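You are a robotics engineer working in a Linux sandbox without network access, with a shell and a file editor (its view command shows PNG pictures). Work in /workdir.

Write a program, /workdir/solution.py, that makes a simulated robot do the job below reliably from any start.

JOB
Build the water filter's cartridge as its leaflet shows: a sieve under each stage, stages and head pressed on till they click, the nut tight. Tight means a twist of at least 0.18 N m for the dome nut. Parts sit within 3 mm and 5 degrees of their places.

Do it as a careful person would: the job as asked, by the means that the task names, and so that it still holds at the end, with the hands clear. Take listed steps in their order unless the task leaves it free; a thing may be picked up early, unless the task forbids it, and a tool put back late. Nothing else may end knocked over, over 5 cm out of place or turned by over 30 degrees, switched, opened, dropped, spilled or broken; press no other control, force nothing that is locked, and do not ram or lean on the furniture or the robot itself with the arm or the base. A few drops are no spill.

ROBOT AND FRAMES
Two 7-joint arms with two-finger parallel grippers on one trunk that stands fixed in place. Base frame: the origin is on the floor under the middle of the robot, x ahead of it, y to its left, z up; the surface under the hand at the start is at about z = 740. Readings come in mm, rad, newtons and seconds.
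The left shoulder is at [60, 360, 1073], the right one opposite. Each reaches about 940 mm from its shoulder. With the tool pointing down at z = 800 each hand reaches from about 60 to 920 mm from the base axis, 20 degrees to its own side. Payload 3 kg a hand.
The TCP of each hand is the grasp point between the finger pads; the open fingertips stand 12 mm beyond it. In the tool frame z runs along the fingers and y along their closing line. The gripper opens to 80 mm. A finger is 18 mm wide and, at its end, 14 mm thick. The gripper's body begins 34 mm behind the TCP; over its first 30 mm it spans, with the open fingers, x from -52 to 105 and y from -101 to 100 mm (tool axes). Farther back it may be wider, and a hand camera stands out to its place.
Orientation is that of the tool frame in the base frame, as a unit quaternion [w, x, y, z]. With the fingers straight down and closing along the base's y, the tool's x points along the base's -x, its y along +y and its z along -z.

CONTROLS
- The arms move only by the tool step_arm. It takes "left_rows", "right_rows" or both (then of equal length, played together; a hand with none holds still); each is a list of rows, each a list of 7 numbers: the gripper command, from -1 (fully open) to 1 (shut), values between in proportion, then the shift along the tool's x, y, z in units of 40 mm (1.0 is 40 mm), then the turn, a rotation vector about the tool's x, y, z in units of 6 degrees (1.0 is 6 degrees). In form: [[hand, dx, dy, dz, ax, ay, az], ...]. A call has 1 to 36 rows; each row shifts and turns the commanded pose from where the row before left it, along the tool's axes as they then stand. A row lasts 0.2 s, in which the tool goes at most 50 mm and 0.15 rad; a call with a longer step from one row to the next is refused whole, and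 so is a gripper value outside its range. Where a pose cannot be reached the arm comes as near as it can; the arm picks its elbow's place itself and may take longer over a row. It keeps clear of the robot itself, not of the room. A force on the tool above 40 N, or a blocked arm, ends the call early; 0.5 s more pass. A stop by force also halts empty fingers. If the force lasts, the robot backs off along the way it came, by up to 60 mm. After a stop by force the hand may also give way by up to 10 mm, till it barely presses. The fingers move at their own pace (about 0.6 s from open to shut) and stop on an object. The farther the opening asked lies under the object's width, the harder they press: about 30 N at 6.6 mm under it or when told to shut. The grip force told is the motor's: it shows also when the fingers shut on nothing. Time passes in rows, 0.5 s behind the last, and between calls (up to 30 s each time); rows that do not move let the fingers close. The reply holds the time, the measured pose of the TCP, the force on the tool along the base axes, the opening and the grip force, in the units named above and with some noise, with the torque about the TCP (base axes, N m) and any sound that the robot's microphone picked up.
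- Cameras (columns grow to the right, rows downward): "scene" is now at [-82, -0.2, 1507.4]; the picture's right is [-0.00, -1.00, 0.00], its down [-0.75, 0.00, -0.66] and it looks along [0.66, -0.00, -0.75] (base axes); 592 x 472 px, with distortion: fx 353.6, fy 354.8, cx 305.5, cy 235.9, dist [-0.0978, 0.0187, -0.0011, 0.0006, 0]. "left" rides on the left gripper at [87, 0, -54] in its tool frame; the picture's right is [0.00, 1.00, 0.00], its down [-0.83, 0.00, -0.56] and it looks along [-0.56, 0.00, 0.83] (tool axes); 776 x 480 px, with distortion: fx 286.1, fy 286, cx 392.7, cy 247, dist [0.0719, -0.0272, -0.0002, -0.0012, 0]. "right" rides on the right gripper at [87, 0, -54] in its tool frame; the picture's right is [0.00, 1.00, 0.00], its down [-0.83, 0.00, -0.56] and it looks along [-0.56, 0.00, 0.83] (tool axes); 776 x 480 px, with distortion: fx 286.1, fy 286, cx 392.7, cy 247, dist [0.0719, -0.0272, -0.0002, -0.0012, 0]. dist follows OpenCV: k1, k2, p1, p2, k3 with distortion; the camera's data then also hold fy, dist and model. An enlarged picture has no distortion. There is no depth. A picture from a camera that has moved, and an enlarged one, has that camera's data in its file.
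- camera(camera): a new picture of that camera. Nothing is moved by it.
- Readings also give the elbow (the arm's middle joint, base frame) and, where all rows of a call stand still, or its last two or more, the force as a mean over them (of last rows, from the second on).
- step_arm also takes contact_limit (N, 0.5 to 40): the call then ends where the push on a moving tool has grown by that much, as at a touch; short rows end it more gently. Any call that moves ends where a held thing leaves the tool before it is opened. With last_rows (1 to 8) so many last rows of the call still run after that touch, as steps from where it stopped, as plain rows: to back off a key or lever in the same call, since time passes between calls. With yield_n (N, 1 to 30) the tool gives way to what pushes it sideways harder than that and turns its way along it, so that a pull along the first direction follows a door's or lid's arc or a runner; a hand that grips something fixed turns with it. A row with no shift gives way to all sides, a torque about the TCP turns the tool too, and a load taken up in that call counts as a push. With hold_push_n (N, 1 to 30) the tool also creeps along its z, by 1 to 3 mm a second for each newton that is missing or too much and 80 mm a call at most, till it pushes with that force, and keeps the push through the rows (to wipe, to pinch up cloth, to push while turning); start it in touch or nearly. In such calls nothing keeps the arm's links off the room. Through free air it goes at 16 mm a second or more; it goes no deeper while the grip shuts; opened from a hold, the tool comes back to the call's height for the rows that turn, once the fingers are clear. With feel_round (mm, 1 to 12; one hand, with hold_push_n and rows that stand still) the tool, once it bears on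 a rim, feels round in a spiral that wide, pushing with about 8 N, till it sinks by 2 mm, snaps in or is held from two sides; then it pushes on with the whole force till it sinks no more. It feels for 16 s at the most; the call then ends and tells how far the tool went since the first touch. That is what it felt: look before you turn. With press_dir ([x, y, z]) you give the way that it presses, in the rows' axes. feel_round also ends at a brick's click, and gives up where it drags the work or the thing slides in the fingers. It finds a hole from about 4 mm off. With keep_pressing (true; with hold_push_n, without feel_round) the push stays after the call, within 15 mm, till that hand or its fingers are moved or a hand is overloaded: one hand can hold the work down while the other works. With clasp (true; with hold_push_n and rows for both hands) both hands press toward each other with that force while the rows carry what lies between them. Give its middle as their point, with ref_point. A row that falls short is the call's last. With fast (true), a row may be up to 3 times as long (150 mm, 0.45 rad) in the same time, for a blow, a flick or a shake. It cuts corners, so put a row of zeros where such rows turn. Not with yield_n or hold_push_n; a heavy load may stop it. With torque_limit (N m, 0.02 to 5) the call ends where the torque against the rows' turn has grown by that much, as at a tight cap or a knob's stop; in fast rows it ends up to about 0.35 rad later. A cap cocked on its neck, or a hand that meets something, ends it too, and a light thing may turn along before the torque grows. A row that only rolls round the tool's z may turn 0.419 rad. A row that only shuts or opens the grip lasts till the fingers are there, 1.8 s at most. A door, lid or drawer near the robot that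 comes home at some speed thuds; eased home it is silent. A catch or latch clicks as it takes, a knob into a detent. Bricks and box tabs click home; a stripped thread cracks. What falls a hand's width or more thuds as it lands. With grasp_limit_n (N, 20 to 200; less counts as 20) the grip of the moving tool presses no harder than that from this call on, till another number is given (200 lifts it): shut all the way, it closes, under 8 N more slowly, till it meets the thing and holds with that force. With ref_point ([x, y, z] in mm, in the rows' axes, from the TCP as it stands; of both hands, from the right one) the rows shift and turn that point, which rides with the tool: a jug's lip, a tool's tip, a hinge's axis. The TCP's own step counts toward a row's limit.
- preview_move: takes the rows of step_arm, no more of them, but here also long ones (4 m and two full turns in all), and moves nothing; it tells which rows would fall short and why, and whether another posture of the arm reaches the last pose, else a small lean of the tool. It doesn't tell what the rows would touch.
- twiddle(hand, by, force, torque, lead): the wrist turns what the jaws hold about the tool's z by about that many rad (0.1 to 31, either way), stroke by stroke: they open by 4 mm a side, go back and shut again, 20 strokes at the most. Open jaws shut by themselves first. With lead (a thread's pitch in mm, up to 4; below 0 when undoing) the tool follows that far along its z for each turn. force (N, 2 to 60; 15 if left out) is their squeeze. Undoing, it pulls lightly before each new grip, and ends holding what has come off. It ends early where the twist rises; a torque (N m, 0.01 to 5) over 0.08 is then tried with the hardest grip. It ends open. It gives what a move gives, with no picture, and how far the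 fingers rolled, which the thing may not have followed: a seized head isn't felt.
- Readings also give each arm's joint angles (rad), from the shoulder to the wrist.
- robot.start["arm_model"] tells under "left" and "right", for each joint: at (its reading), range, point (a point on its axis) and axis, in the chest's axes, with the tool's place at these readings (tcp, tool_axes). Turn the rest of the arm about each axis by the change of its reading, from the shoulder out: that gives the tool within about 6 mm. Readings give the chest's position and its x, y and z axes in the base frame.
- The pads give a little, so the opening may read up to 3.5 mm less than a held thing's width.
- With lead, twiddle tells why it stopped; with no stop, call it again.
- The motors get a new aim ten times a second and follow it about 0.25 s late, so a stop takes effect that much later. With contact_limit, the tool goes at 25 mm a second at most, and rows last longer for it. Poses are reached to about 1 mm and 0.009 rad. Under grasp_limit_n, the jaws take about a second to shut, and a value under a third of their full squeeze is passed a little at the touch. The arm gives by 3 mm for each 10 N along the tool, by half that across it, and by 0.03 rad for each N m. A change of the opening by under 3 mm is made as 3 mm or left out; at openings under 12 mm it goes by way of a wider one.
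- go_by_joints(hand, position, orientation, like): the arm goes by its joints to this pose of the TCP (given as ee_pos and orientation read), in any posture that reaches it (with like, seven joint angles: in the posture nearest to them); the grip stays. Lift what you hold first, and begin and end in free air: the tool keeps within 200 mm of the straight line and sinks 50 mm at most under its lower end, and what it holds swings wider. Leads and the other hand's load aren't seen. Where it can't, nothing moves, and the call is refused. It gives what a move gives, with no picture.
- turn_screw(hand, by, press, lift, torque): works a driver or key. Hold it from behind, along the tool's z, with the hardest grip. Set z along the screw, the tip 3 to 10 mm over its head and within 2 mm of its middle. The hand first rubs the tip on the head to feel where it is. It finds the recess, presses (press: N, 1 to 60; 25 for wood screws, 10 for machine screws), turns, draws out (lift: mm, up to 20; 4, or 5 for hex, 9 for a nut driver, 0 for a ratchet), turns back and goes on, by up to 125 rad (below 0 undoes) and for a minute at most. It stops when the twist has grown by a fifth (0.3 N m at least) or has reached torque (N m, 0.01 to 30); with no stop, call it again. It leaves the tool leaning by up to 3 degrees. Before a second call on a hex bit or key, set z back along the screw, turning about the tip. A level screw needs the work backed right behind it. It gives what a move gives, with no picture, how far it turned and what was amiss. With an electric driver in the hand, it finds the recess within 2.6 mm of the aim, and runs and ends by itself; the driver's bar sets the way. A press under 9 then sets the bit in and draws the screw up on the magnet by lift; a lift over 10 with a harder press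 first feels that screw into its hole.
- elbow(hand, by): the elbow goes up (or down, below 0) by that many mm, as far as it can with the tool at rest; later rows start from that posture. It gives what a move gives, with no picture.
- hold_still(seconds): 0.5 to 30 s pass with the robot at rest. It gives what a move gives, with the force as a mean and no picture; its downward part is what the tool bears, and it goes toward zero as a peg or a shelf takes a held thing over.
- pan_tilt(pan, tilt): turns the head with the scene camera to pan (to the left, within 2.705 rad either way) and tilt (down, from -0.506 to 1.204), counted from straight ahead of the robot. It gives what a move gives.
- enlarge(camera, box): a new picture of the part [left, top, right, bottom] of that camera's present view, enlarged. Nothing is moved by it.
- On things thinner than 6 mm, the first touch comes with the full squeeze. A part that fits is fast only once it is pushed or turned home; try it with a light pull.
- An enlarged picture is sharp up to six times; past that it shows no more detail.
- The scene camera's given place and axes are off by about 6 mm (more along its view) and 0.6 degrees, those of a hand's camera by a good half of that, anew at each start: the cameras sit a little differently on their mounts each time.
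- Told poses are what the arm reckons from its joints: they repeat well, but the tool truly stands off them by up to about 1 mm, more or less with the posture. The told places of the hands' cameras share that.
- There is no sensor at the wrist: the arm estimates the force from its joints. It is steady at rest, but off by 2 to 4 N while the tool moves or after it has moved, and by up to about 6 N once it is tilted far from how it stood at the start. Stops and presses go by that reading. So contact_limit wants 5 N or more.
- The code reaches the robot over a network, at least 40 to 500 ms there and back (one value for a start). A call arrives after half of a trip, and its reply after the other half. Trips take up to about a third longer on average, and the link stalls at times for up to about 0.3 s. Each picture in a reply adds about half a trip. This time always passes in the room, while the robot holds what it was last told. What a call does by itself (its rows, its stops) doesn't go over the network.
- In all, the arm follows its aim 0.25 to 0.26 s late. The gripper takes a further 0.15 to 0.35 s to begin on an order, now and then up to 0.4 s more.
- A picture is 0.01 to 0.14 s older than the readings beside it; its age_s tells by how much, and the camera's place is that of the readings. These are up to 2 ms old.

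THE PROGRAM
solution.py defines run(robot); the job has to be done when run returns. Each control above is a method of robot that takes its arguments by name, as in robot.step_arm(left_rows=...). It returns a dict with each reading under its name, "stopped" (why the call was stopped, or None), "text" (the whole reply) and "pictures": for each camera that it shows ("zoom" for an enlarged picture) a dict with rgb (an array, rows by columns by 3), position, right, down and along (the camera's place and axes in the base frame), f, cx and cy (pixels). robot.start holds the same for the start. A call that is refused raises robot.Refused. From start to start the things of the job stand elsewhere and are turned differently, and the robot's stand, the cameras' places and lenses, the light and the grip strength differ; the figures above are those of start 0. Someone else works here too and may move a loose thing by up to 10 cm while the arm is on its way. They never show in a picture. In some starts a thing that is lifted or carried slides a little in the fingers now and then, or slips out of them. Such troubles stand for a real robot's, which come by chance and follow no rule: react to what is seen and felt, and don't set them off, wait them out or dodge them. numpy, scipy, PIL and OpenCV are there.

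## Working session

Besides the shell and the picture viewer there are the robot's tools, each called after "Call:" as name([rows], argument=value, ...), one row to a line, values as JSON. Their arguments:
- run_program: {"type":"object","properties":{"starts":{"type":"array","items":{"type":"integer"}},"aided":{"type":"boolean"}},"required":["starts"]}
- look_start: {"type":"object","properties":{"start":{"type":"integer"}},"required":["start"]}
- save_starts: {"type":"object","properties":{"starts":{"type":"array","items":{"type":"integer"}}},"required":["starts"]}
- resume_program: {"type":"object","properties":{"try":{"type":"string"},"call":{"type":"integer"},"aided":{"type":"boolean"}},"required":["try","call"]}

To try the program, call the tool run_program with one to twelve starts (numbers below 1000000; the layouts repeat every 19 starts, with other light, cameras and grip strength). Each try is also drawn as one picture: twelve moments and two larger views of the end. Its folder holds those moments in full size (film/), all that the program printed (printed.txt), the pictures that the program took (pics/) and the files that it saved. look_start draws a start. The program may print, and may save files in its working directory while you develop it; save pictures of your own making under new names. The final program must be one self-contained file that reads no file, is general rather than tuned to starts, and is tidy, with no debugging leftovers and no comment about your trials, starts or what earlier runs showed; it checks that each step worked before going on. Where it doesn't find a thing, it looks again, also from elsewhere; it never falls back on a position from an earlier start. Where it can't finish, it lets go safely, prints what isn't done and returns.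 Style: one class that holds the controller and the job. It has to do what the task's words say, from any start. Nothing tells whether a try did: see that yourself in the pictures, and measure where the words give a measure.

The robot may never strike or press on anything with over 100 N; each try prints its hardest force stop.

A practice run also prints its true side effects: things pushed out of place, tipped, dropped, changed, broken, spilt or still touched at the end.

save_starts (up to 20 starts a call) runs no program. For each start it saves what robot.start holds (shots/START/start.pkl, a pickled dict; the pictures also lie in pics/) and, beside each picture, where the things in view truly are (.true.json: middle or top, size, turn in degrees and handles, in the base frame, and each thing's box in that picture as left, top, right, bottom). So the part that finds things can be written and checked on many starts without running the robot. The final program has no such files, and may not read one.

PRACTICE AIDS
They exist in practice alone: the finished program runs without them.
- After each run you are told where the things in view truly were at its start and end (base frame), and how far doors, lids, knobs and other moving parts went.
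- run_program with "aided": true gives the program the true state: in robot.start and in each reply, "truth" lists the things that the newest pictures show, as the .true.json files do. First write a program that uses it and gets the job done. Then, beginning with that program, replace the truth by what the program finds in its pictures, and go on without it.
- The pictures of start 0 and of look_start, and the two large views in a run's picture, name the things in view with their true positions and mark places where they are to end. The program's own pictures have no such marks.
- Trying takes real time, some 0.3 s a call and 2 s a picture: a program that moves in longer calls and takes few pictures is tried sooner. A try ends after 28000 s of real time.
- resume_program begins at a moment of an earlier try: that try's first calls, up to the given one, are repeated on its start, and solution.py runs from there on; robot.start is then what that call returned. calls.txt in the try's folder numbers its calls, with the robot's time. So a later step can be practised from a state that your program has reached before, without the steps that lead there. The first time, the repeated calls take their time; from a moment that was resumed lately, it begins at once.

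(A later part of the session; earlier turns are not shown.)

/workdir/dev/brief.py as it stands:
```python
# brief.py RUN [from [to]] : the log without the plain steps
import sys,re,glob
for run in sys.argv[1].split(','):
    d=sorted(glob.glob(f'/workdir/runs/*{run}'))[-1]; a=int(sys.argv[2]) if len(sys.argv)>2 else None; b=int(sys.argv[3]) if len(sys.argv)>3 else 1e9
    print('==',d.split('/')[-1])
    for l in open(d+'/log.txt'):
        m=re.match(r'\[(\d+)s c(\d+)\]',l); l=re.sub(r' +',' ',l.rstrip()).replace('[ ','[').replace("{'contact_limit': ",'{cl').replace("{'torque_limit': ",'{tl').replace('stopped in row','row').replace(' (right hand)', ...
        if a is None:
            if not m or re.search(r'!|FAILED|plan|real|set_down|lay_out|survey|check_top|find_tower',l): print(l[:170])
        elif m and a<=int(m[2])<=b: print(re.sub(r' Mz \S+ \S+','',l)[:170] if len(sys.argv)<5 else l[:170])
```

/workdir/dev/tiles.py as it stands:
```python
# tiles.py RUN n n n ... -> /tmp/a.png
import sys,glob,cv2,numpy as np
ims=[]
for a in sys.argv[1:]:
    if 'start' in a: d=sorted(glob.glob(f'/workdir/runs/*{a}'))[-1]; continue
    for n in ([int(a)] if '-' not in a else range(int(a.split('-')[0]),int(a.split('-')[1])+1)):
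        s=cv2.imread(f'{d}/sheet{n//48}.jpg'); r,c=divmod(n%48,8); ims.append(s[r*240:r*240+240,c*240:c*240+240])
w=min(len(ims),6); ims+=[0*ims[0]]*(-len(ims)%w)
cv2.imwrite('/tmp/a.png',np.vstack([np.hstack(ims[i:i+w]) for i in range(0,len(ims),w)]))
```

View /workdir/runs/025_start62/film.png

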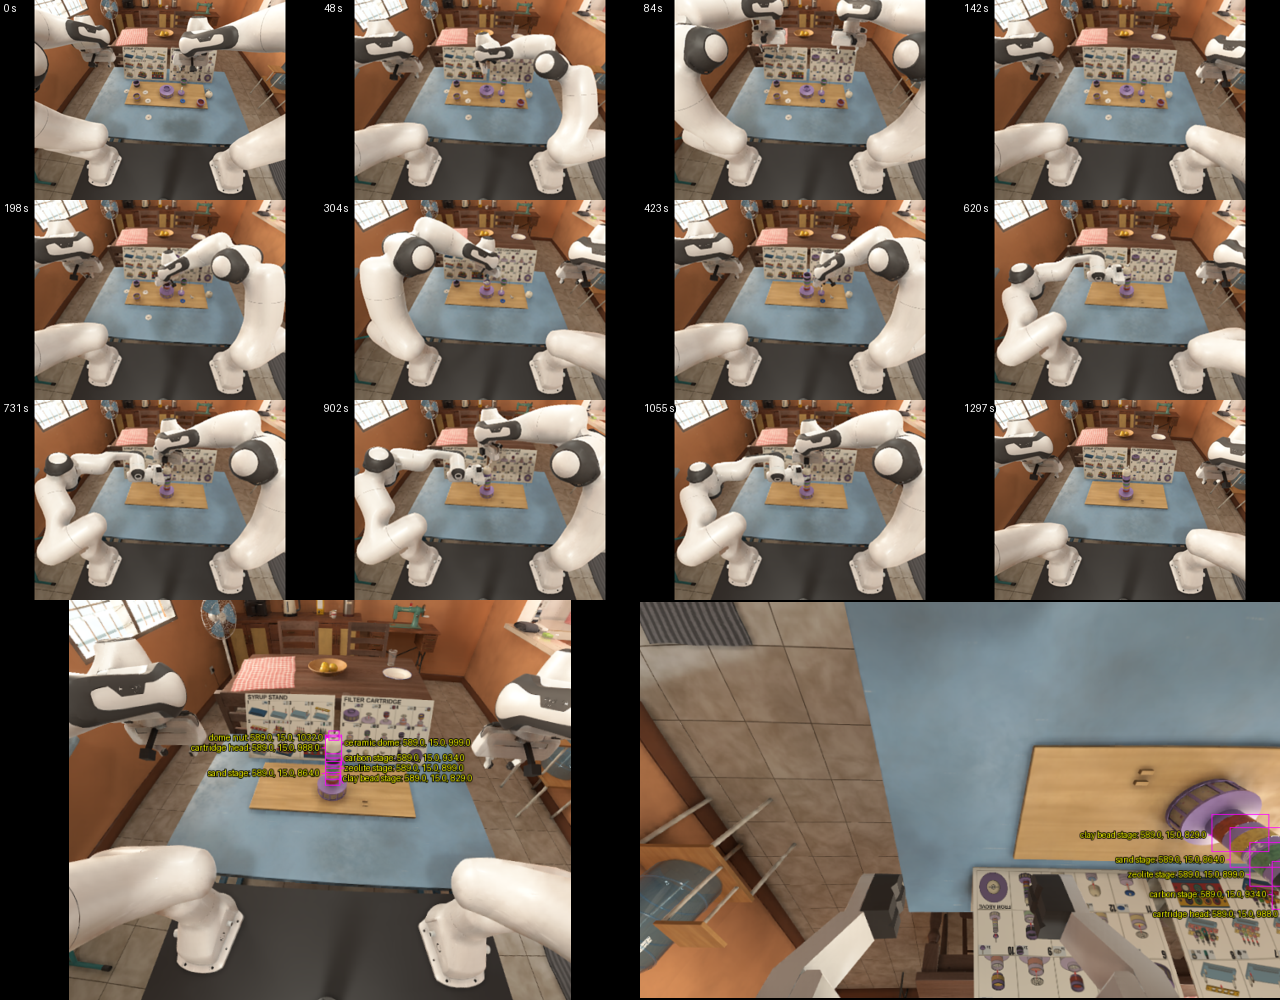

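```bash
cd /workdir && python3 dev/brief.py 025_start63 345 400 | cut -c1-150 | head -70; python3 dev/brief.py 025_start63 | grep -B3 -A3 carbon
```

```text
== 025_start63
[647s c345] step r 7 {cl6} [639. -38. 1043.9] F [0.8 -1.5 1. ] w 18.6 34 row 4: touch
[650s c346] step r 13 {tl0.39} [639.6 -39. 1043.5] F [2.3 -3.8 2. ] w 18.6 34
[652s c347] step r 4 [639.9 -37.8 1047.8] F [2.2 -0.4 -0.4] w 18.6 34
[653s c348] step r 3 [639.7 -37.9 1073.1] F [1.6 -1.5 0. ] w 18.6 34
[660s c349] step r 30 [639.3 -39.1 1087.7] F [1.9 -0.7 1. ] w 18.6 34
[660s c350] tower#76 dome [640.3 -39. 976.4] 0.69
[660s c351] conf#77 see_load nut mark 0.53 at [638.6 -39.4 1072.5] tilt 8.9 vs guess [-0.5 -0.6 -0.9] 10
[660s c351] load [0. 0.7 15.2] axis [-0.16, -0.001, -0.987]
[668s c352] step r 2 [642.4 -40.3 1088.8] F [2.9 0.9 0.8] w 18.6 34
[668s c353] tower#78 dome [640.2 -38.9 976.5] 0.69
[668s c354] conf#79 see_load nut mark 0.49 at [643.3 -44.8 1077.5] tilt 3.5 vs guess [2.1 -6.7 3.7] 4
[668s c354] load [6.2 1.4 10.4] axis [-0.228, -0.001, -0.974]
[676s c355] step r 3 [639.3 -34.8 1054.8] F [2.2 0.7 0.8] w 18.6 34
[677s c356] step r 5 {cl7} [639.4 -34.7 1044.4] F [0.1 -0.7 3.1] w 18.4 34
[678s c357] step r 1 {cl7} [639.4 -34.7 1044.4] F [0.5 -0.9 4.2] w 18.4 34
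[679s c358] step r 1 {cl7} [639.5 -35. 1044.3] F [0.4 0.6 5.6] w 18.4 34
[681s c359] step r 7 {cl6} [639.7 -34.5 1043.2] F [1.4 -1.2 0.7] w 18.1 34 row 6: touch
[684s c360] step r 13 {tl0.39} [641.1 -42.6 1043.3] F [1.5 -1.2 3.7] w 18.1 34
[685s c361] step r 4 [640.8 -43. 1047.6] F [1.5 -1.4 0.7] w 18.1 34
[687s c362] step r 3 [641.4 -42.2 1072.6] F [2. -2.4 2.5] w 18.1 34
[687s c362] !! start_nut there is no clear way for the right arm
[688s c363] step r 3 [641.2 -42.3 1097.3] F [1.4 -1.6 1.1] w 18.1 34
[688s c363] set_down right
[688s c363] !! set_down there is no clear way for the right arm
[696s c364] step r 3 [641.2 -42.7 1122.9] F [1.9 -2. 0.1] w 18.1 34
[696s c364] set_down right
[696s c364] !! set_down there is no clear way for the right arm
[704s c365] step r 3 [641.4 -42.4 1147.3] F [1.4 -2. 1.3] w 18.1 34
[704s c365] set_down right
[704s c365] !! set_down there is no clear way for the right arm
[712s c366] step r 3 [642.1 -42.7 1172.4] F [1.1 -1.3 1. ] w 18.1 34
[712s c366] set_down right
[712s c366] !! set_down there is no clear way for the right arm
[719s c367] step r 3 [642. -43.1 1197.1] F [2.3 -2.1 -0.3] w 18.1 34
[719s c367] set_down right
[719s c367] !! set_down there is no clear way for the right arm
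[726s c368] step r 3 [642.1 -43.7 1222.2] F [1.4 -1.4 0.9] w 18.1 34
[726s c368] set_down right
[726s c368] !! set_down there is no clear way for the right arm
[734s c369] step r 3 [641.7 -43.5 1246.7] F [1.6 -2.5 0.9] w 18.1 34
[734s c369] set_down right
[734s c369] !! set_down there is no clear way for the right arm
[734s c369] FAILED start_nut nut
[742s c370] step r 3 [642. -43.4 1271.8] F [1.7 -0.3 0.7] w 18.1 34
[742s c370] set_down right
[742s c370] !! set_down there is no clear way for the right arm
[749s c371] step r 3 [642. -42.9 1298. ] F [1.5 -3. 1.6] w 18.1 34
[749s c371] set_down right
[749s c371] !! set_down there is no clear way for the right arm
[756s c372] step r 3 [642. -43.9 1301.2] F [3.3 -2.1 1.8] w 18.1 34
[758s c373] hold_still None
[758s c373] set_down right
[758s c373] !! set_down there is no clear way for the right arm
[765s c374] step r 3 [640.9 -43.7 1302.8] F [2.2 -1.2 1.6] w 18.1 34
[766s c375] hold_still None
[766s c375] set_down right
[766s c375] !! set_down there is no clear way for the right arm
[774s c376] step r 3 [640.8 -44.4 1304. ] F [1.3 -1.2 1.4] w 18.1 34
[775s c377] hold_still None
[775s c377] set_down right
[775s c377] !! set_down there is no clear way for the right arm
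[782s c378] step r 3 [639.9 -43.9 1305.1] F [0.7 -1.5 0.9] w 18.1 34
[784s c379] hold_still None
[784s c379] set_down right
[784s c379] !! set_down there is no clear way for the right arm
[791s c380] step r 3 [639.2 -44.9 1305.9] F [1.4 -0.3 1.7] w 18.1 34
[793s c381] hold_still None
[793s c381] set_down right
[793s c381] !! set_down there is no clear way for the right arm
[290s c146] plan sieve ('left', 'w', 11.0, 'open', 33, 'lean', 0, 'slope', 0, 'heading', -120, 'tilt', None, 'spare', 0) 0.2s
[329s c169] plan zeolite stage ('right', 'w', 58.0, 'open', 80, 'lean', 0, 'slope', 0, 'heading', 45, 'tilt', None, 'spare', 0) 0.2s
[364s c188] plan sieve ('left', 'w', 11.0, 'open', 33, 'lean', 0, 'slope', 0, 'heading', -15, 'tilt', None, 'spare', 0) 0.1s
[398s c210] plan carbon stage ('left', 'w', 58.0, 'open', 80, 'lean', 0, 'slope', 0, 'heading', 0, 'tilt', None, 'spare', 0) 0.2s
[402s c212] !! pick the carbon stage is not where it was
[408s c213] check_top carbon stage
[411s c216] seek#52 check_top carbon stage mark 0.26 score 877 at [641.8 -60.8 956.4] tilt 125.6 vs guess [3.9 -21.9 44.3]
[411s c217] seek#53 check_top carbon stage mark 0.26 score 667 at [611.8 -63.1 936.4] tilt 44.6 vs guess [-26.2 -24.2 14. ]
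[422s c220] survey
[436s c227] plan carbon stage ('left', 'w', 58.0, 'open', 80, 'lean', 0, 'slope', 0, 'heading', -45, 'tilt', None, 'spare', 0) 0.2s
[471s c245] plan head ('right', 'w', 10.0, 'open', 32, 'lean', 0, 'slope', 0, 'heading', 45, 'tilt', None, 'spare', 0) 0.1s
[508s c266] plan seal ('right', 'w', 41.8, 'open', 64, 'lean', 0, 'slope', 1, 'heading', 15, 'tilt', None, 'spare', 0) 0.0s
[559s c294] check_top seal
```

View /workdir/runs/025_start63/film.png

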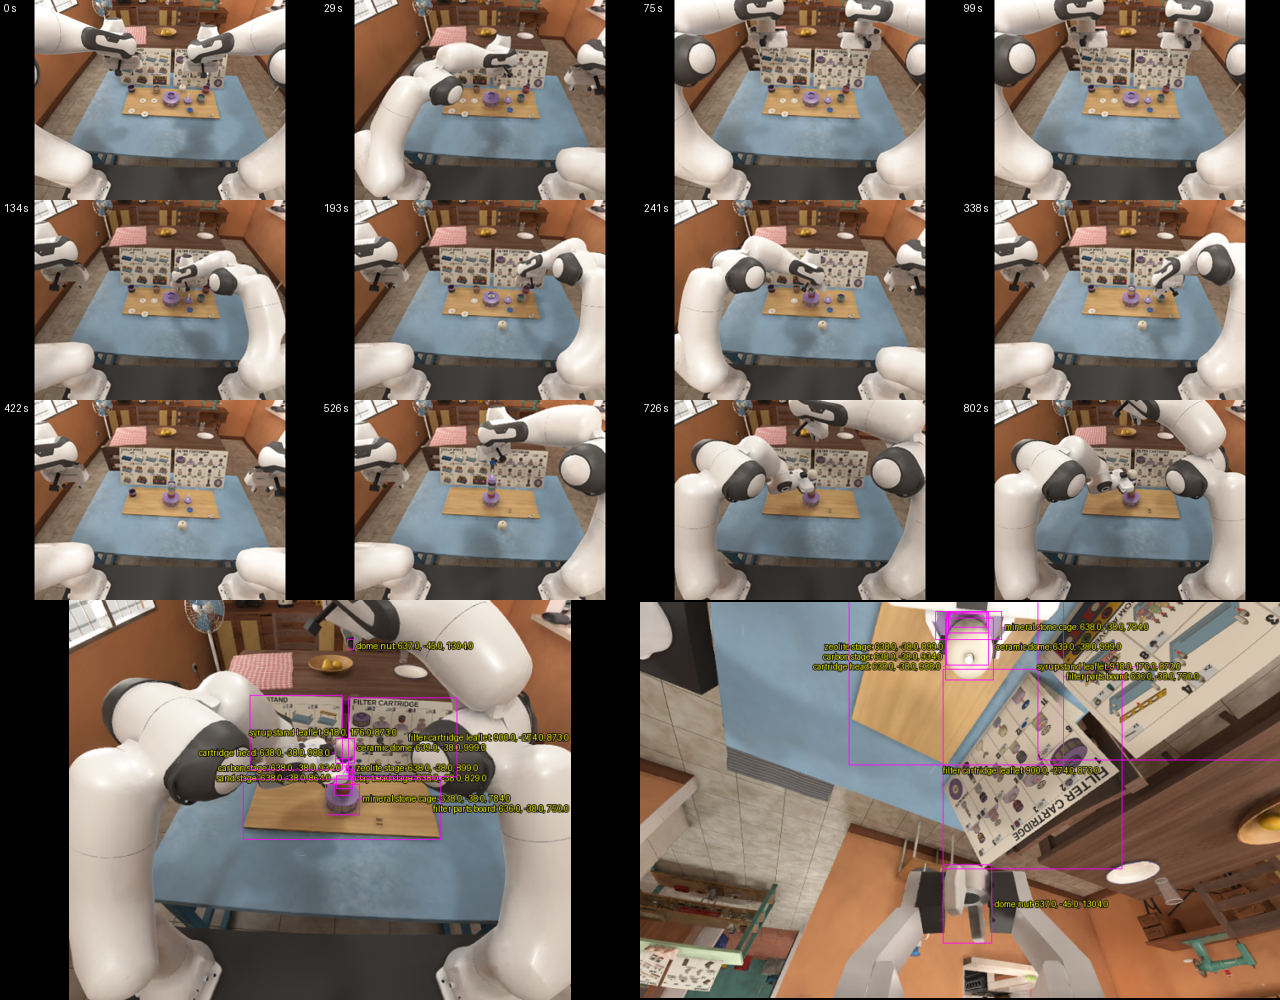

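```bash
cd /workdir && python3 dev/brief.py 025_start63 320 346 | cut -c1-150 | grep -v "step l"; grep -h -A1 "see_load nut" runs/02[45]_*/log.txt | grep -v "^--" | sed -E 's/.*conf#([0-9]+).*mark (\S+).*tilt (\S+).*/#\1 \2 tilt \3/; s/.*load//' | paste - - ; python3 dev/tiles.py 025_start63 72-79
```

```text
== 025_start63
[605s c321] pick nut
[605s c321] plan nut ('right', 'w', 19.0, 'open', 41, 'lean', 0, 'slope', 0, 'heading', -59, 'tilt', None, 'spare', 0) 0.1s
[608s c322] step r 8 [490.3 -305.8 826.8] F [2.3 0.3 1.5] w 41.0 0
[608s c323] seek#72 inspect nut mark 0.78 score 1635 at [491.1 -307. 752. ] tilt 0.5 vs guess [-0.1 0.3 0. ]
[612s c324] step r 1 [490.6 -305. 801. ] F [1.1 -0.6 0.4] w 41.0 0
[613s c325] step r 1 [490.9 -306.6 800.8] F [1.2 -1.1 0.2] w 41.0 0
[615s c326] step r 8 {cl9} [491.2 -307.1 765.8] F [0.6 -0.5 0.7] w 41.0 0
[616s c327] step r 1 [491.1 -307.1 765.8] F [0.7 -0.4 0.5] w 18.9 34
[618s c328] step r 5 [490.6 -306.8 815.8] F [1.1 0.3 0.4] w 18.9 34
[624s c329] step r 23 [638. -40.3 1088.7] F [1.3 -1.3 1.6] w 18.9 34
[629s c331] tower#73 dome [638.5 -38.8 977.7] 0.5
[638s c337] tower#74 dome [639.6 -38.5 976.3] 0.72
[638s c338] conf#75 see_load nut mark 0.73 at [638.7 -39.9 1075.2] tilt 0.2 vs guess [0.2 0.3 -0.4] 1
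[638s c338] load [-0.3 -0.3 14.3] axis [0.001, 0.002, -1.0]
[641s c339] step r 3 [639.4 -40.5 1059.1] F [1.5 -1.3 0.5] w 18.9 34
[641s c340] step r 1 [639.2 -39.2 1058.2] F [2. -1.7 1.3] w 18.9 34
[643s c341] step r 5 {cl7} [639.1 -39.3 1046.4] F [1.6 -0.6 1.7] w 18.9 34
[644s c342] step r 1 {cl7} [640.3 -38.3 1046.3] F [1.6 -2. 0.6] w 18.9 34
[645s c343] step r 1 {cl7} [638.9 -39.2 1046.2] F [1. -1.7 0.6] w 18.9 34
[646s c344] step r 1 {cl7} [639.9 -39.1 1046.3] F [1. -1.4 0.8] w 18.9 34
[647s c345] step r 7 {cl6} [639. -38. 1043.9] F [0.8 -1.5 1. ] w 18.6 34 row 4: touch
[650s c346] step r 13 {tl0.39} [639.6 -39. 1043.5] F [2.3 -3.8 2. ] w 18.6 34
#114 0.58 tilt 0.6	 [-1.8 -0.5 14.1] axis [0.008, -0.002, -1.0]
#116 0.57 tilt 0.9	 [-2.7 -0.2 14.5] axis [0.008, -0.002, -1.0]
#73 0.65 tilt 0.5	 [-1.4 -0.4 14.8] axis [-0.0, -0.004, -1.0]
#79 0.46 tilt 0.7	 [-1.2  0.  13.7] axis [0.002, 0.0, -1.0]
#136 0.69 tilt 0.2	 [ 0.2  0.1 14.8] axis [-0.003, -0.0, -1.0]
#77 0.68 tilt 1.2	 [-1.7 -0.2 15.2] axis [0.009, -0.002, -1.0]
#76 0.71 tilt 0.6	 [-1.2 -0.1 13.8] axis [0.005, -0.003, -1.0]
#110 0.66 tilt 0.5	 [-0.5 -1.1 15.6] axis [-0.003, 0.001, -1.0]
#78 0.70 tilt 0.6	 [-0.9  1.1 14.6] axis [0.002, 0.0, -1.0]
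#80 0.72 tilt 0.2	 [-2.1  0.5 15.6] axis [0.002, 0.0, -1.0]
#70 0.72 tilt 0.2	 [-2.   0.6 14.5] axis [0.0, 0.004, -1.0]
#75 0.73 tilt 0.2	 [-0.3 -0.3 14.3] axis [0.001, 0.002, -1.0]
#77 0.53 tilt 8.9	 [ 0.   0.7 15.2] axis [-0.16, -0.001, -0.987]
#79 0.49 tilt 3.5	 [ 6.2  1.4 10.4] axis [-0.228, -0.001, -0.974]
#74 0.68 tilt 0.8	 [-0.9  0.3 16. ] axis [0.001, -0.002, -1.0]
#81 0.73 tilt 0.4	 [-0.8 -0.2 14.7] axis [0.002, 0.0, -1.0]
#73 0.72 tilt 0.6	 [-1.2 -0.  13.9] axis [0.001, 0.004, -1.0]
#81 0.71 tilt 0.9	 [-1.3  0.2 13.9] axis [0.005, -0.006, -1.0]
#74 0.76 tilt 0.5	 [-1.  -0.1 13.3] axis [-0.001, -0.002, -1.0]
```

View /tmp/a.png

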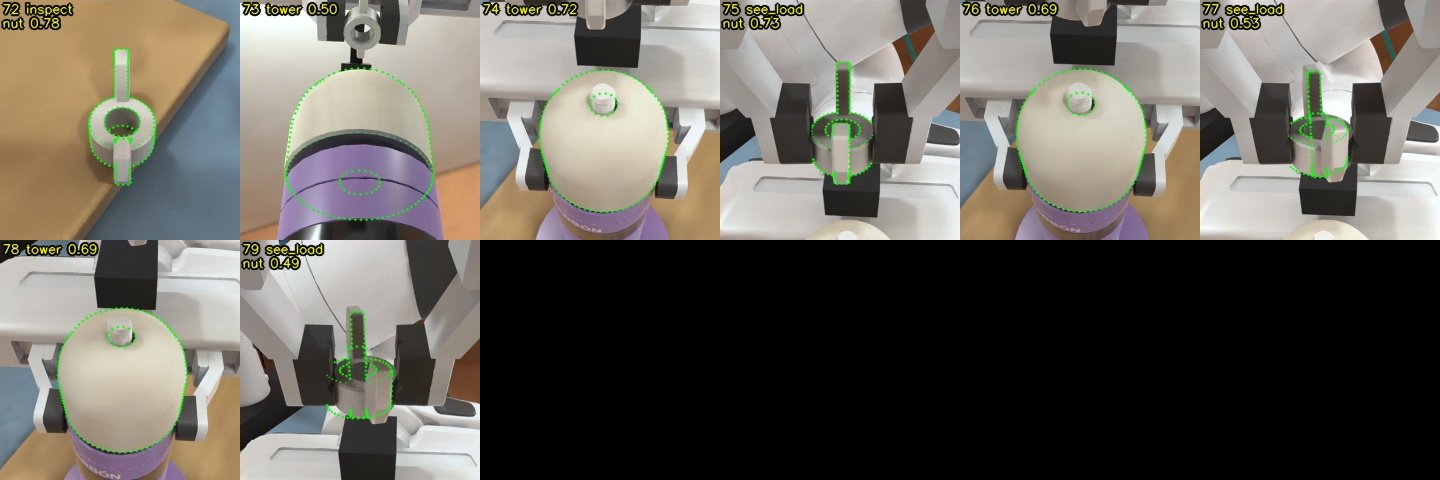

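```bash
cd /workdir && for d in runs/02[45]_*; do grep -q "contact_limit': 6" $d/log.txt || continue; echo $d; grep -B1 -A2 "contact_limit': 6" $d/log.txt | grep step | sed -E "s/.*step . +([0-9]+) +(\{[^}]*\})? *(\[[^]]*\]) F (\[[^]]*\]) Mz (\S+ \S+) w (\S+).*/\3 F\4 w\6/" | tr -s ' ' | paste - - - - ; done; grep -n -A14 '"nut"' src/a_shapes.py | head -80
```

```text
runs/024_start40
[ 679.2 -176.1 1044.9] F[-0.7 -0.7 0.6] w18.9	[ 679.2 -175.7 1043.7] F[-0.5 0.9 0.4] w18.9	[ 678.8 -172.9 1042.1] F[-2.7 -1.7 -1.3] w18.9	[ 679.3 -172. 1046.2] F[-1.4 -1.3 -0.4] w18.9
[ 679.6 -176.7 1046.3] F[-1.5 -1.7 0.9] w18.9	[ 679.6 -176.5 1042.2] F[-0.6 -0.5 3.1] w18.9	[ 677.9 -172.2 1041.4] F[0.4 0.3 3.5] w18.9	[ 678. -172.2 1041.5] F[ 0.9 0.2 -8.6] w18.9
runs/024_start43
[ 612. 9.4 1045.4] F[1.2 1.2 0.4] w18.9	[ 611.1 9.9 1042.3] F[-0.8 -0.4 1.6] w17.6	[ 609.7 11.8 1041.3] F[ 2.5 -2.3 0.5] w17.6	[ 609.7 12. 1041.4] F[ 3.6 -1.5 -6. ] w17.6
runs/024_start46
[ 671.8 61.1 1045.5] F[-0.1 -0.3 0.7] w18.4	[ 672.3 61.5 1041.4] F[-0.3 2.3 1.8] w17.6	[ 671. 60.2 1040.7] F[ 0.1 -3.1 0.6] w17.6	[ 670.9 60.5 1040.8] F[ 0.5 -5.7 -6.7] w17.6
runs/024_start56
[ 686.4 -50.7 1046.2] F[0.4 1. 1.4] w18.5	[ 686.4 -50.4 1042.7] F[0.4 2.3 0.8] w18.2	[ 686.5 -51.5 1042. ] F[2.3 1.2 0.2] w17.8	[ 686.7 -51.6 1042.1] F[ 1.3 1.7 -11.4] w17.8
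runs/025_start57
[ 654.5 24.8 1047.2] F[-1.2 -0.7 -1.6] w18.9	[ 654.6 25. 1042.9] F[-1.4 0. -0.8] w18.9	[ 654.3 26.1 1042.3] F[-2.2 -2.7 -0.2] w18.9	[ 654.2 25.8 1042.4] F[ -0.8 -1.6 -12.8] w18.9
runs/025_start58
[ 667.2 -86.6 1045.3] F[2.1 0.3 1.5] w17.9	[ 667.6 -86.8 1042.5] F[-0.1 -1.8 6.3] w17.6	[ 666.5 -83. 1041.6] F[-2.6 -1.7 8.1] w17.6	[ 666.9 -83.4 1041.9] F[-0.5 -0.3 -8.9] w17.6
runs/025_start60
[ 655.4 39.5 1047.1] F[ 0.6 1.1 -0.3] w18.8	[ 655.2 39.5 1043.2] F[1. 0.9 4.7] w18.8	[ 656.4 40. 1041.9] F[-5.1 -3.5 5.6] w18.8	[ 656.4 40.2 1042.1] F[-1.9 -2. -5.7] w18.8
runs/025_start61
[ 646.7 -66.7 1046.7] F[-0.2 -1.1 -2. ] w18.8	[ 646.7 -66.5 1044.5] F[ 0.1 -1. -2.5] w18.6	[ 645. -65.8 1044.4] F[ 3.3 3.4 -1.2] w18.6	[ 644.8 -67. 1049.2] F[-0.9 1.5 -2.8] w18.6
[ 647.9 -68. 1047.6] F[ 0.4 -0.8 -1.9] w18.6	[ 646.9 -66.3 1042.9] F[-2.2 1. 1.7] w18.6	[ 645. -64.8 1042.3] F[ 3.6 -0.4 2.1] w18.6	[ 644.9 -64.9 1042.4] F[ 5.4 0.2 -8.2] w18.6
runs/025_start62
[ 611.3 8.5 1046.1] F[1.3 0.5 0.7] w18.8	[ 611.2 8.5 1042.6] F[ 1.3 -0.1 1.5] w18.8	[ 609.5 10.4 1042.1] F[ 4.7 -1.3 1.3] w18.8	[ 609.4 10.3 1042.1] F[ 6.6 -0.4 -7.6] w18.8
runs/025_start63
[ 639.9 -39.1 1046.3] F[ 1. -1.4 0.8] w18.9	[ 639. -38. 1043.9] F[ 0.8 -1.5 1. ] w18.6	[ 639.6 -39. 1043.5] F[ 2.3 -3.8 2. ] w18.6	[ 639.9 -37.8 1047.8] F[ 2.2 -0.4 -0.4] w18.6
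[ 639.5 -35. 1044.3] F[0.4 0.6 5.6] w18.4	[ 639.7 -34.5 1043.2] F[ 1.4 -1.2 0.7] w18.1	[ 641.1 -42.6 1043.3] F[ 1.5 -1.2 3.7] w18.1	[ 640.8 -43. 1047.6] F[ 1.5 -1.4 0.7] w18.1
runs/025_start64
[ 652.6 -42.7 1048.3] F[-0.2 1.1 0.3] w18.6	[ 651.9 -41.2 1044.4] F[-0.4 2.8 -0.9] w18.6	[ 651.8 -40.8 1043.4] F[-1. 1. -0.6] w18.6	[ 651.9 -41.2 1043.6] F[-0.5 0.6 -9.6] w18.6
runs/025_start65
[ 674.8 62.9 1046.3] F[0.3 1.3 0.1] w18.9	[ 674.2 63. 1043. ] F[0.1 1.4 4.7] w18.9	[ 674.6 63.6 1042. ] F[-1.7 -3.2 7.5] w18.9	[ 675. 63.5 1042.2] F[ 0.8 -1.3 -6.6] w18.9
runs/025_start66
[ 696.5 -132.8 1044.9] F[-0.6 0.2 1.4] w18.7	[ 695.9 -132.3 1042.1] F[-2.3 0. 5.9] w18.7	[ 695.5 -132. 1041.1] F[-1.3 -0.7 4.3] w18.4	[ 695.6 -131.6 1041.3] F[-0.5 -1.6 -6.7] w18.4
runs/025_start67
[ 632.3 13.7 1046.1] F[0. 0.3 1.8] w18.9	[ 632.2 14.1 1042.2] F[0.2 0.4 3.3] w18.6	[ 630.8 15.5 1041.3] F[-0.1 0.6 5.9] w18.6	[ 631.6 15.5 1041.6] F[-1.8 0.9 -7.9] w18.6
runs/025_start70
[ 689.7 10.2 1044.1] F[-1.4 0.2 0. ] w18.8	[ 689.2 10.2 1042. ] F[-0.9 -0.2 0.5] w18.6	[ 688.7 11. 1041.1] F[-0.9 -0.5 3.1] w18.6	[ 688.8 11.3 1041.2] F[-0.9 -2.2 -6.4] w18.6
48:    "nut": [(5.9, 0, "white"), (9.85, 0, "white"), (9.85, 9.3, "white"), (9.4, 10, "white"), (5.25, 10, None),
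49-            (5.25, .6, "white")],
50-    **{name: [(0, 10, colour)] + spigot() + [(24.5, 10, colour), (29, 10, colour), (29, 30.5, "purple")]
51-       + socket(30.5, colour) for name, colour in STAGES.items()},
52-}
53-WING = np.array([(9.5, 2.7), (18.15, 4.8), (20.85, 11.5), (19.1, 20.5), (13.1, 20.5), (7.4, 10)])
54-WING_HALF = 2.13
55-SEAL_STAND = (-15, -11, -8), (15, 11, 0)  # the two small blocks of the board that the seal lies on
56-
57-
58-# ---------------------------------------------------------------- poses
59-
60-def unit(v):
61-    return v / np.maximum(np.linalg.norm(v, axis=-1, keepdims=True), 1e-9)
62-
--
159:    spacing = 1.5 if kind == "nut" else 2.5
160:    grain = {"nut": .7, "cage": 2}.get(kind, 1.2)
161-    creases, skin, skin_colours = [], [], []
162-
163-    def add_crease(points, tangent, before, after, shows):
164-        creases.append(np.hstack([points] + [np.broadcast_to(v, points.shape) for v in (tangent, before, after)]
165-                                 + [np.full((len(points), 1), shows)]))
166-
167-    def add_skin(points, colour):
168-        skin.append(points)
169-        skin_colours.extend([colour] * len(points))
170-
171-    for i, (r, z) in enumerate(corners):
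172-        if r > 0 and (colours[i] or colours[i - 1]):
173-            points, out = ring(r, z, spacing)
174-            before, after = (n[0] * out + n[1] * Z for n in (normals[i - 1], normals[i]))
--
181:    if kind == "nut":
182-        block = np.mgrid[-22:22:grain, -WING_HALF:WING_HALF:7j, 0:22:grain].reshape(3, -1).T
183-        add_skin(block[look_up(distance_map(WING), abs(block[:, 0]), block[:, 2]) < 0], "white")
184-        for side in (1, -1):
185-            outline = np.insert(WING, 1, 0, 1) * (side, 1, 1)
186-            rims = side * np.cross(unit(np.diff(outline, axis=0)), Y)
187-            for i, rim in enumerate(rims):
188-                a, b = outline[i:i + 2]
189-                for face in (Y, -Y):
190-                    add_crease(between(a, b, spacing) + WING_HALF * face, unit(b - a), rim, face, .5)
191-                if i:
192-                    add_crease(between(a - WING_HALF * Y, a + WING_HALF * Y, spacing), Y, rims[i - 1], rim, .25)
193-    skin = np.vstack(skin)
194-    creases = np.vstack(creases)
195-    sides = [(a, b, n) for a, b, n, colour in zip(corners, ends, normals, colours) if colour and n[0] > .3]
--
200:                  body=distance_map(corners), wing=distance_map(WING) if kind == "nut" else None,
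201-                  height=2 * middle[2], middle=middle, radius=np.linalg.norm(creases[:, :2], axis=1).max(),
202-                  reach=np.linalg.norm(skin - middle, axis=1).max(), hull=hull[::len(hull) // 150 + 1])
203-
204-
205-def distance(kind, points):
206-    """Signed distance to a solid in its own frame: a part (its name), a ball (its radius) or a box
207-    (its two corners)."""
208-    if isinstance(kind, int):
209-        return np.linalg.norm(points, axis=-1) - kind
210-    if isinstance(kind, tuple):
211-        low, high = np.asarray(kind, float)
212-        gap = np.maximum(low - points, points - high)
213-        return np.linalg.norm(np.maximum(gap, 0), axis=-1) + np.minimum(gap.max(-1), 0)
214-    model, (x, y, z) = shape(kind), np.moveaxis(points, -1, 0)
```

```bash
cd /workdir && cat src/b_fit.py; sed -n 95,150p src/a_shapes.py
```

```text
# ---------------------------------------------------------------- fitting shapes to pictures

def pixels(view, points):
    x, y, depth = np.moveaxis(local(view.frame, points), -1, 0)
    depth = np.maximum(depth, 1)
    return np.stack([view.cx + view.f * x / depth, view.cy + view.f * y / depth], -1).astype(np.float32)


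def sample(view, points, image=None):
    """The picture's values at a grid of points in space."""
    at = pixels(view, points)
    return cv2.remap(view.rgb if image is None else image, at[..., 0], at[..., 1], cv2.INTER_LINEAR,
                     borderMode=cv2.BORDER_REPLICATE)


def in_picture(view, points, margin=3):
    at = pixels(view, points)
    return np.all((at > margin) & (at < np.array(view.rgb.shape[1::-1]) - margin), -1)


def match_edges(view, kind, frame, reach):
    """Seeks each edge of the part across its line, about reach mm far. Gives the edge points, the
    directions sought in, the offsets found, the edges' weights and how good each find is (0 to 1)."""
    eye = view.frame[:3, 3]
    points, tangents, weights = outline(kind, frame, eye, view.blockers)
    points, tangents = place(frame, points), tangents @ frame[:3, :3].T
    keep = in_picture(view, points) & (weights >= (.5 if reach > 1.2 else 0))
    points, tangents, weights = points[keep], tangents[keep], weights[keep]
    across = unit(np.cross(points - eye, tangents))
    if not len(points):
        return points, across, weights, weights, weights
    pixel = np.linalg.norm(frame[:3, 3] - eye) / view.f
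    step = max(reach / 10, .06)
    offsets = np.arange(-30, 31) * step
    strip = points[:, None] + offsets[:, None] * across[:, None]
    along = shape(kind).spacing * np.array([-.4, -.2, 0, .2, .4])
    profile = np.mean([sample(view, strip + a * tangents[:, None]) for a in along], 0)
    blur = max(1.2 * step, .7 * pixel)
    slope = np.linalg.norm(gaussian_filter1d(profile, blur / step, axis=1, order=1), axis=2)
    slope *= np.hypot(blur, pixel) / step * 2.5
    peaks = np.pad((slope[:, 1:-1] >= slope[:, :-2]) & (slope[:, 1:-1] > slope[:, 2:]), ((0, 0), (1, 1)))
    merit = peaks * slope ** 2 / (slope ** 2 + .5 ** 2) * np.exp(-.5 * (offsets / reach) ** 2)
    rows, best = np.arange(len(points)), np.clip(merit.argmax(1), 1, len(offsets) - 2)
    low, mid, high = (slope[rows, best + k] for k in (-1, 0, 1))
    found = offsets[best] + step * np.clip(.5 * (high - low) / np.maximum(2 * mid - low - high, 1e-6), -.5, .5)
    return points, across, found, weights, merit.max(1)


def solve_step(jacobian, found, weights, reach, damping):
    """A damped least-squares step that lets stray edges count little."""
    step = np.zeros(jacobian.shape[1])
    for scale in (2 * reach, reach, .5 * reach, .35 * reach):
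        w = weights / (1 + ((found - jacobian @ step) / scale) ** 2)
        step = np.linalg.solve(jacobian.T @ (jacobian * w[:, None]) + np.diag(damping), jacobian.T @ (w * found))
    return step


COARSE = (3, 2.5, 2, 1.5, 1.1)
FINE = (1.1, .8, .6, .4, .3, .3)


def fit(view, kind, frame, reaches=COARSE + FINE, fixed=""):
    """Refines a part's pose on a picture, but for the fixed ones of its shifts (xyz) and turns (XYZ). Gives
    the pose, the share of its edges found, and by how many mm of edge the finds outweigh the misses."""
    middle, fixed = pose(shape(kind).middle), fixed + {"nut": "", "cage": "XYZ"}.get(kind, "Z")
    damping = [1e9 if way in fixed else 30 if way.isupper() else .03 for way in "xyzXYZ"]
    for reach in reaches:
        points, across, found, weights, merit = match_edges(view, kind, frame, reach)
        points, across = local(frame @ middle, points), across @ frame[:3, :3]
        step = solve_step(np.hstack([across, np.cross(points, across)]), found, weights * merit, reach, damping)
        frame = nudged(frame @ middle, step) @ np.linalg.inv(middle)
    return frame, weights @ merit / (weights.sum() + 5), weights @ (merit - .3) * shape(kind).spacing


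def fit_stack(view, stack):
    """The shift that brings a stack of parts onto its picture, and the share of edges found."""
    shift, blockers = np.zeros(3), view.blockers
    for reach in COARSE + FINE:
        moved, rows = [(kind, pose(shift) @ frame) for kind, frame in stack], []
        for i, (kind, frame) in enumerate(moved):
            view.blockers = blockers + moved[:i] + moved[i + 1:]
            rows.append(match_edges(view, kind, frame, reach)[1:])
        across, found, weights, merit = map(np.concatenate, zip(*rows))
        shift += solve_step(across, found, weights * merit, reach, [.03, .03, .3])
    view.blockers = blockers
    return shift, weights @ merit / (weights.sum() + 5)


def fit_mount(views, cage):
    """From pictures of the cage out of several directions: the error of the camera's told pose, the
    cage's pose, and the least share of edges found in a picture."""
    error = np.eye(4)
    for reach in (5, 4, 3, 3) + COARSE + FINE:
        rows = []
        for view in views:
            view.frame = view.told @ error
            points, across, found, weights, merit = match_edges(view, "cage", cage, reach)
            at, normal = local(view.frame, points), across @ view.frame[:3, :3]
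            rows.append((np.hstack([across, -normal, -np.cross(at, normal)]), found, weights, merit))
        jacobian, found, weights, merit = map(np.concatenate, zip(*rows))
        step = solve_step(jacobian, found, weights * merit, reach, [.01, .01, 1e6] + [.3] * 3 + [2e4] * 3)
        cage, error = pose(cage[:3, 3] + step[:3]), nudged(error, step[3:])
    return error, cage, min(weights @ merit / (weights.sum() + 5) for _, _, weights, merit in rows)


def as_view(picture, error, usual_cast=None):
    """A picture without distortion, with its camera's pose put right by the mount's error. The
    values are square roots of the brightness, so that edges in shadow count like those in light."""
    axes = np.stack([picture[k] for k in ("right", "down", "along")], 1)
    told = pose(picture["position"], Rotation.from_matrix(axes).as_matrix())
    rgb, f, cx, cy = (picture[k] for k in ("rgb", "f", "cx", "cy"))
    if "dist" in picture:
        lens = np.array([[f, 0, cx], [0, picture["fy"], cy], [0, 0, 1]])
        rgb = cv2.undistort(rgb, lens, np.array(picture["dist"], float), None,
                            np.array([[f, 0, cx], [0, f, cy], [0, 0, 1]]))
    rgb = np.sqrt(rgb.astype(np.float32) + 8)
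    return Record(rgb=rgb, cast=colour_cast(rgb, usual_cast), told=told, frame=told @ error, f=f, cx=cx, cy=cy,
                  blockers=[], known=np.zeros(rgb.shape[:2], np.float32))


def cover(view, solids, margin=0):
    """Marks the places in the picture that show these known things, and margin pixels round them."""
    for solid, at in solids:
        points = place(at, surface(solid))
        points = points[local(view.frame, points)[:, 2] > 15]
        if len(points):
            rim = cv2.convexHull(pixels(view, points).astype(np.int32))
            cv2.polylines(cv2.fillConvexPoly(view.known, rim, 1), [rim], True, 1, 2 * margin + 1)


def step_between(a, b):
    """The shift and the rotation vector, along a's axes, that lead from pose a to pose b."""
    return np.r_[local(a, b[:3, 3]), cv2.Rodrigues(a[:3, :3].T @ b[:3, :3])[0][:, 0]]


def path(stops, stride, bend):
    """Poses along the straight lines from stop to stop, at most stride mm and bend rad apart."""
    poses = []
    for a, b in zip(stops, stops[1:]):
        step = step_between(a, b)
        count = int(max(np.linalg.norm(step[:3]) / stride, np.linalg.norm(step[3:]) / bend)) + 1
        poses += [nudged(a, step * (i + 1) / count) for i in range(count)]
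    return poses


def angle(a, b):
    return float(np.degrees(np.arccos(np.clip(unit(a) @ unit(b), -1, 1))))


def swing(a, b):
    """The shortest rotation that takes direction a to direction b."""
    axis = np.cross(a, b)
    return turn(unit(axis) if np.linalg.norm(axis) > 1e-6 else X, angle(a, b))


# ---------------------------------------------------------------- shapes

def distance_map(polygon):
    """Signed distance to a flat polygon, on a grid of 0.2 mm that begins at (0, -10)."""
    mask = np.zeros((550, 400), np.uint8)
    corners = np.array([(-5 if r == 0 else r, z + 10) for r, z in polygon]) * 5
    cv2.fillPoly(mask, [np.round(corners * 16).astype(np.int32)], 1, shift=4)
    return (cv2.distanceTransform(1 - mask, cv2.DIST_L2, 5) - cv2.distanceTransform(mask, cv2.DIST_L2, 5)) / 5


def look_up(grid, r, z):
    r_in, z_in = np.minimum(r, 79), np.clip(z, -10, 99)
    inside = grid[(z_in * 5 + 50.5).astype(int), (r_in * 5 + .5).astype(int)]
    return inside + np.hypot(r - r_in, z - z_in)


def ring(r, z, spacing):
    """Points round a circle, and the outward direction at each."""
    count = max(int(2 * np.pi * r / spacing), 14)
    a = (np.arange(count) + .3) * 2 * np.pi / count
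    out = np.stack([np.cos(a), np.sin(a), 0 * a], 1)
    return r * out + z * Z, out


def between(a, b, spacing):
    count = max(int(np.linalg.norm(b - a) / spacing + .5), 1)
    return a + np.outer((np.arange(count) + .5) / count, b - a)
```

```bash
cd /workdir && n=$(grep -m1 "slip_on" runs/025_start68/log.txt | sed -E 's/.* c([0-9]+)\].*/\1/'); python3 dev/brief.py 025_start68 $n $((n+55)) | cut -c1-140
```

```text
== 025_start68
[513s c252] go_by_joints None
[513s c252] slip_on seal
[513s c254] pick seal
[513s c254] plan seal ('right', 'w', 41.8, 'open', 64, 'lean', 0, 'slope', 0, 'heading', 15, 'tilt', None, 'spare', 0) 0.0s
[517s c255] step r 10 [586.3 -201.6 830.7] F [0.1 -2.5 1.7] w 64.2 0
[517s c256] seek#58 inspect seal mark 0.80 score 1739 at [588.9 -201.7 759.9] tilt 0.9 vs guess [1. -0.1 0.5]
[520s c257] step r 1 [587.5 -202.8 806.6] F [-0.7 -2. 1.5] w 64.2 0
[521s c258] step r 1 [589.2 -202. 806.1] F [0.2 -2.9 0.6] w 64.2 0
[523s c259] step r 7 {cl9} [589.4 -201.8 772.4] F [0.7 -2.4 0.6] w 64.2 0
[525s c260] step r 1 [589.4 -201.7 771.8] F [0.5 -2.9 0. ] w 35.4 36
[527s c261] step r 5 [589.1 -201.8 821.5] F [-2.2 -2.2 0.5] w 35.4 36
[531s c262] step r 18 [669.6 -60.5 1085.6] F [1.5 -1.1 -0.6] w 35.4 36
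[531s c263] tower#59 head [669.3 -62. 946.3] 0.73
[531s c264] conf#60 see_load seal mark 0.78 at [669.5 -61. 1073.7] tilt 1.0 vs guess [-0. -0.4 0.4] 1
[531s c264] conf#61 see_load seal mark 0.81 at [672.4 -59.6 1071.3] tilt 1.0 vs guess [2.9 1.1 -1.9] 1
[531s c264] conf#62 see_load seal mark 0.73 at [677.6 -57. 1067. ] tilt 4.7 vs guess [8.2 3.6 -6.2] 5
[531s c264] load [-1.8 -0.3 13.4] axis [0.008, -0.003, -1.0]
[534s c265] step r 2 [668.3 -61.8 1055.4] F [-0.4 -2.6 -0.3] w 35.4 36
[536s c266] step r 5 {cl7} [668.3 -61.2 1044. ] F [1.8 -1.7 2.1] w 35.4 36
[537s c267] step r 1 {cl7} [667.5 -62.3 1044.9] F [1.9 -1.9 -1.3] w 35.4 35
[541s c268] step r 20 {cl24} [667.3 -62.7 1021.9] F [-0.2 -3.1 2.8] w 9.3 36 row 13: the held thing left the tool
[543s c269] step r 1 [667. -62.2 1021.6] F [1.8 -1.7 -0.4] w 59.7 0 thud
[544s c270] step r 5 [667.3 -62.2 1076. ] F [1.2 -3.5 0. ] w 59.7 0
[544s c270] push_down right
[549s c271] step r 16 [669.6 -61.6 1047.2] F [3.6 -3.4 -0.1] w 19.7 0
[550s c272] step r 1 [669.6 -61.1 1047.4] F [2.9 -3.2 0.8] w 19.7 0
[551s c273] step r 1 [669.5 -62.3 1048.2] F [2.7 -4.7 -0.3] w 19.7 0
[557s c274] step r 28 {cl28} [669.9 -61.5 981.3] F [2.3 -3. 1.4] w 19.7 0 row 28: touch
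[559s c275] step r 7 [668.6 -62.8 1047.2] F [2.4 -2.6 -1.2] w 19.7 0
[559s c275] check_top seal
[564s c276] step r 18 [668.3 -62.5 1058.2] F [-0.8 -3.8 1.1] w 59.7 0
[564s c277] tower#63 head [669. -62.1 946.1] 0.74
[564s c278] conf#64 is_seated seal mark 0.04 at [652.7 -70.4 998.8] tilt 10.3 vs guess [-16.2 -8.3 27.8] 10
[564s c279] seek#65 check_top seal mark 0.09 score 29 at [693.9 -71.8 983.8] tilt 45.5 vs guess [24.9 -9.7 12.8]
[564s c280] seek#66 check_top seal mark 0.09 score 29 at [700. -66.5 986. ] tilt 18.7 vs guess [31. -4.3 0.4]
[564s c281] seek#67 check_top seal mark 0.12 score 57 at [668.4 -45.2 1020.6] tilt 19.5 vs guess [-0.6 16.9 20.6]
[564s c282] seek#68 check_top seal mark 0.12 score 47 at [666. -39.6 1032.3] tilt 13.3 vs guess [-3. 22.5 17.7]
[564s c283] seek#69 check_top seal mark 0.11 score 52 at [668.5 -63.2 1027.6] tilt 7.7 vs guess [-0.5 -1. -1.5]
[580s c284] step r 11 [400.5 -450.7 1100.9] F [0.5 -1.7 0.6] w 59.7 0
[582s c285] go_by_joints None
[582s c285] !! slip_on the seal does not lie on the head
[582s c285] check_top seal
[585s c286] step r 11 [668.2 -61.8 1063. ] F [0.9 -5.1 0.7] w 59.7 0
[585s c287] tower#70 head [669.1 -62.4 946.4] 0.73
[585s c288] conf#71 is_seated seal mark 0.05 at [651.3 -71.3 1001.5] tilt 8.3 vs guess [-17.8 -8.9 30.1] 8
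[585s c289] seek#72 check_top seal mark 0.04 score 23 at [696.3 -70.5 981.3] tilt 42.4 vs guess [27.1 -8.1 9.8]
[585s c290] seek#73 check_top seal mark 0.11 score 50 at [682.5 -68.5 1007.9] tilt 22.1 vs guess [13.3 -6.1 22. ]
[585s c291] seek#74 check_top seal mark 0.11 score 51 at [672.6 -43.6 1021.2] tilt 26.7 vs guess [3.5 18.8 20.8]
[585s c292] seek#75 check_top seal mark 0.12 score 64 at [674.9 -56.3 1035.3] tilt 48.8 vs guess [5.8 6.1 20.4]
[585s c293] seek#76 check_top seal mark 0.12 score 63 at [664.5 -66.8 1036.4] tilt 12.7 vs guess [-4.6 -4.4 7. ]
[600s c294] step r 11 [399.8 -450.5 1099.2] F [0.9 -0.5 1.1] w 59.7 0
[600s c294] slip_on seal
[600s c296] survey
[604s c297] step l 8 [599.6 176.1 1149.9] F [-1.7 -0.7 -1.7] w 79.9 0
[607s c298] step r 6 [599.3 -305.8 1151.8] F [0.4 -0.7 -1. ] w 79.7 0
[607s c301] seek#77 hunt seal mark 0.53 score 667 at [732.7 220. 764.6] tilt 53.2 vs guess [-7.6 -0.6 12.6]
[612s c302] step l 8 [397.9 450.7 1100.4] F [-0.2 -0.8 -0.7] w 79.9 0
[615s c303] step r 6 [399.8 -450.4 1098.6] F [0.3 -1.8 2.2] w 79.7 0
[615s c303] pick seal
[615s c303] plan seal ('left', 'w', 33.0, 'open', 41, 'lean', 0, 'slope', 0, 'heading', 30, 'tilt', 0, 'spare', 0) 0.3s
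[619s c304] step l 11 [733.2 220.5 831.7] F [-2.2 0.1 0.4] w 40.9 0
[619s c305] seek#78 inspect seal mark 0.51 score 668 at [732.8 219.3 769.3] tilt 53.3 vs guess [0.1 -0.7 4.7]
[619s c306] seek#79 inspect seal mark 0.51 score 649 at [733. 219.3 769.1] tilt 53.1 vs guess [0.1 0. -0.1]
[619s c306] plan seal ('left', 'w', 32.9, 'open', 41, 'lean', 0, 'slope', 0, 'heading', 15, 'tilt', 0, 'spare', 0) 0.4s
[625s c307] step l 2 [733.9 219.2 836.1] F [-1.5 0.7 0.2] w 40.9 0
```

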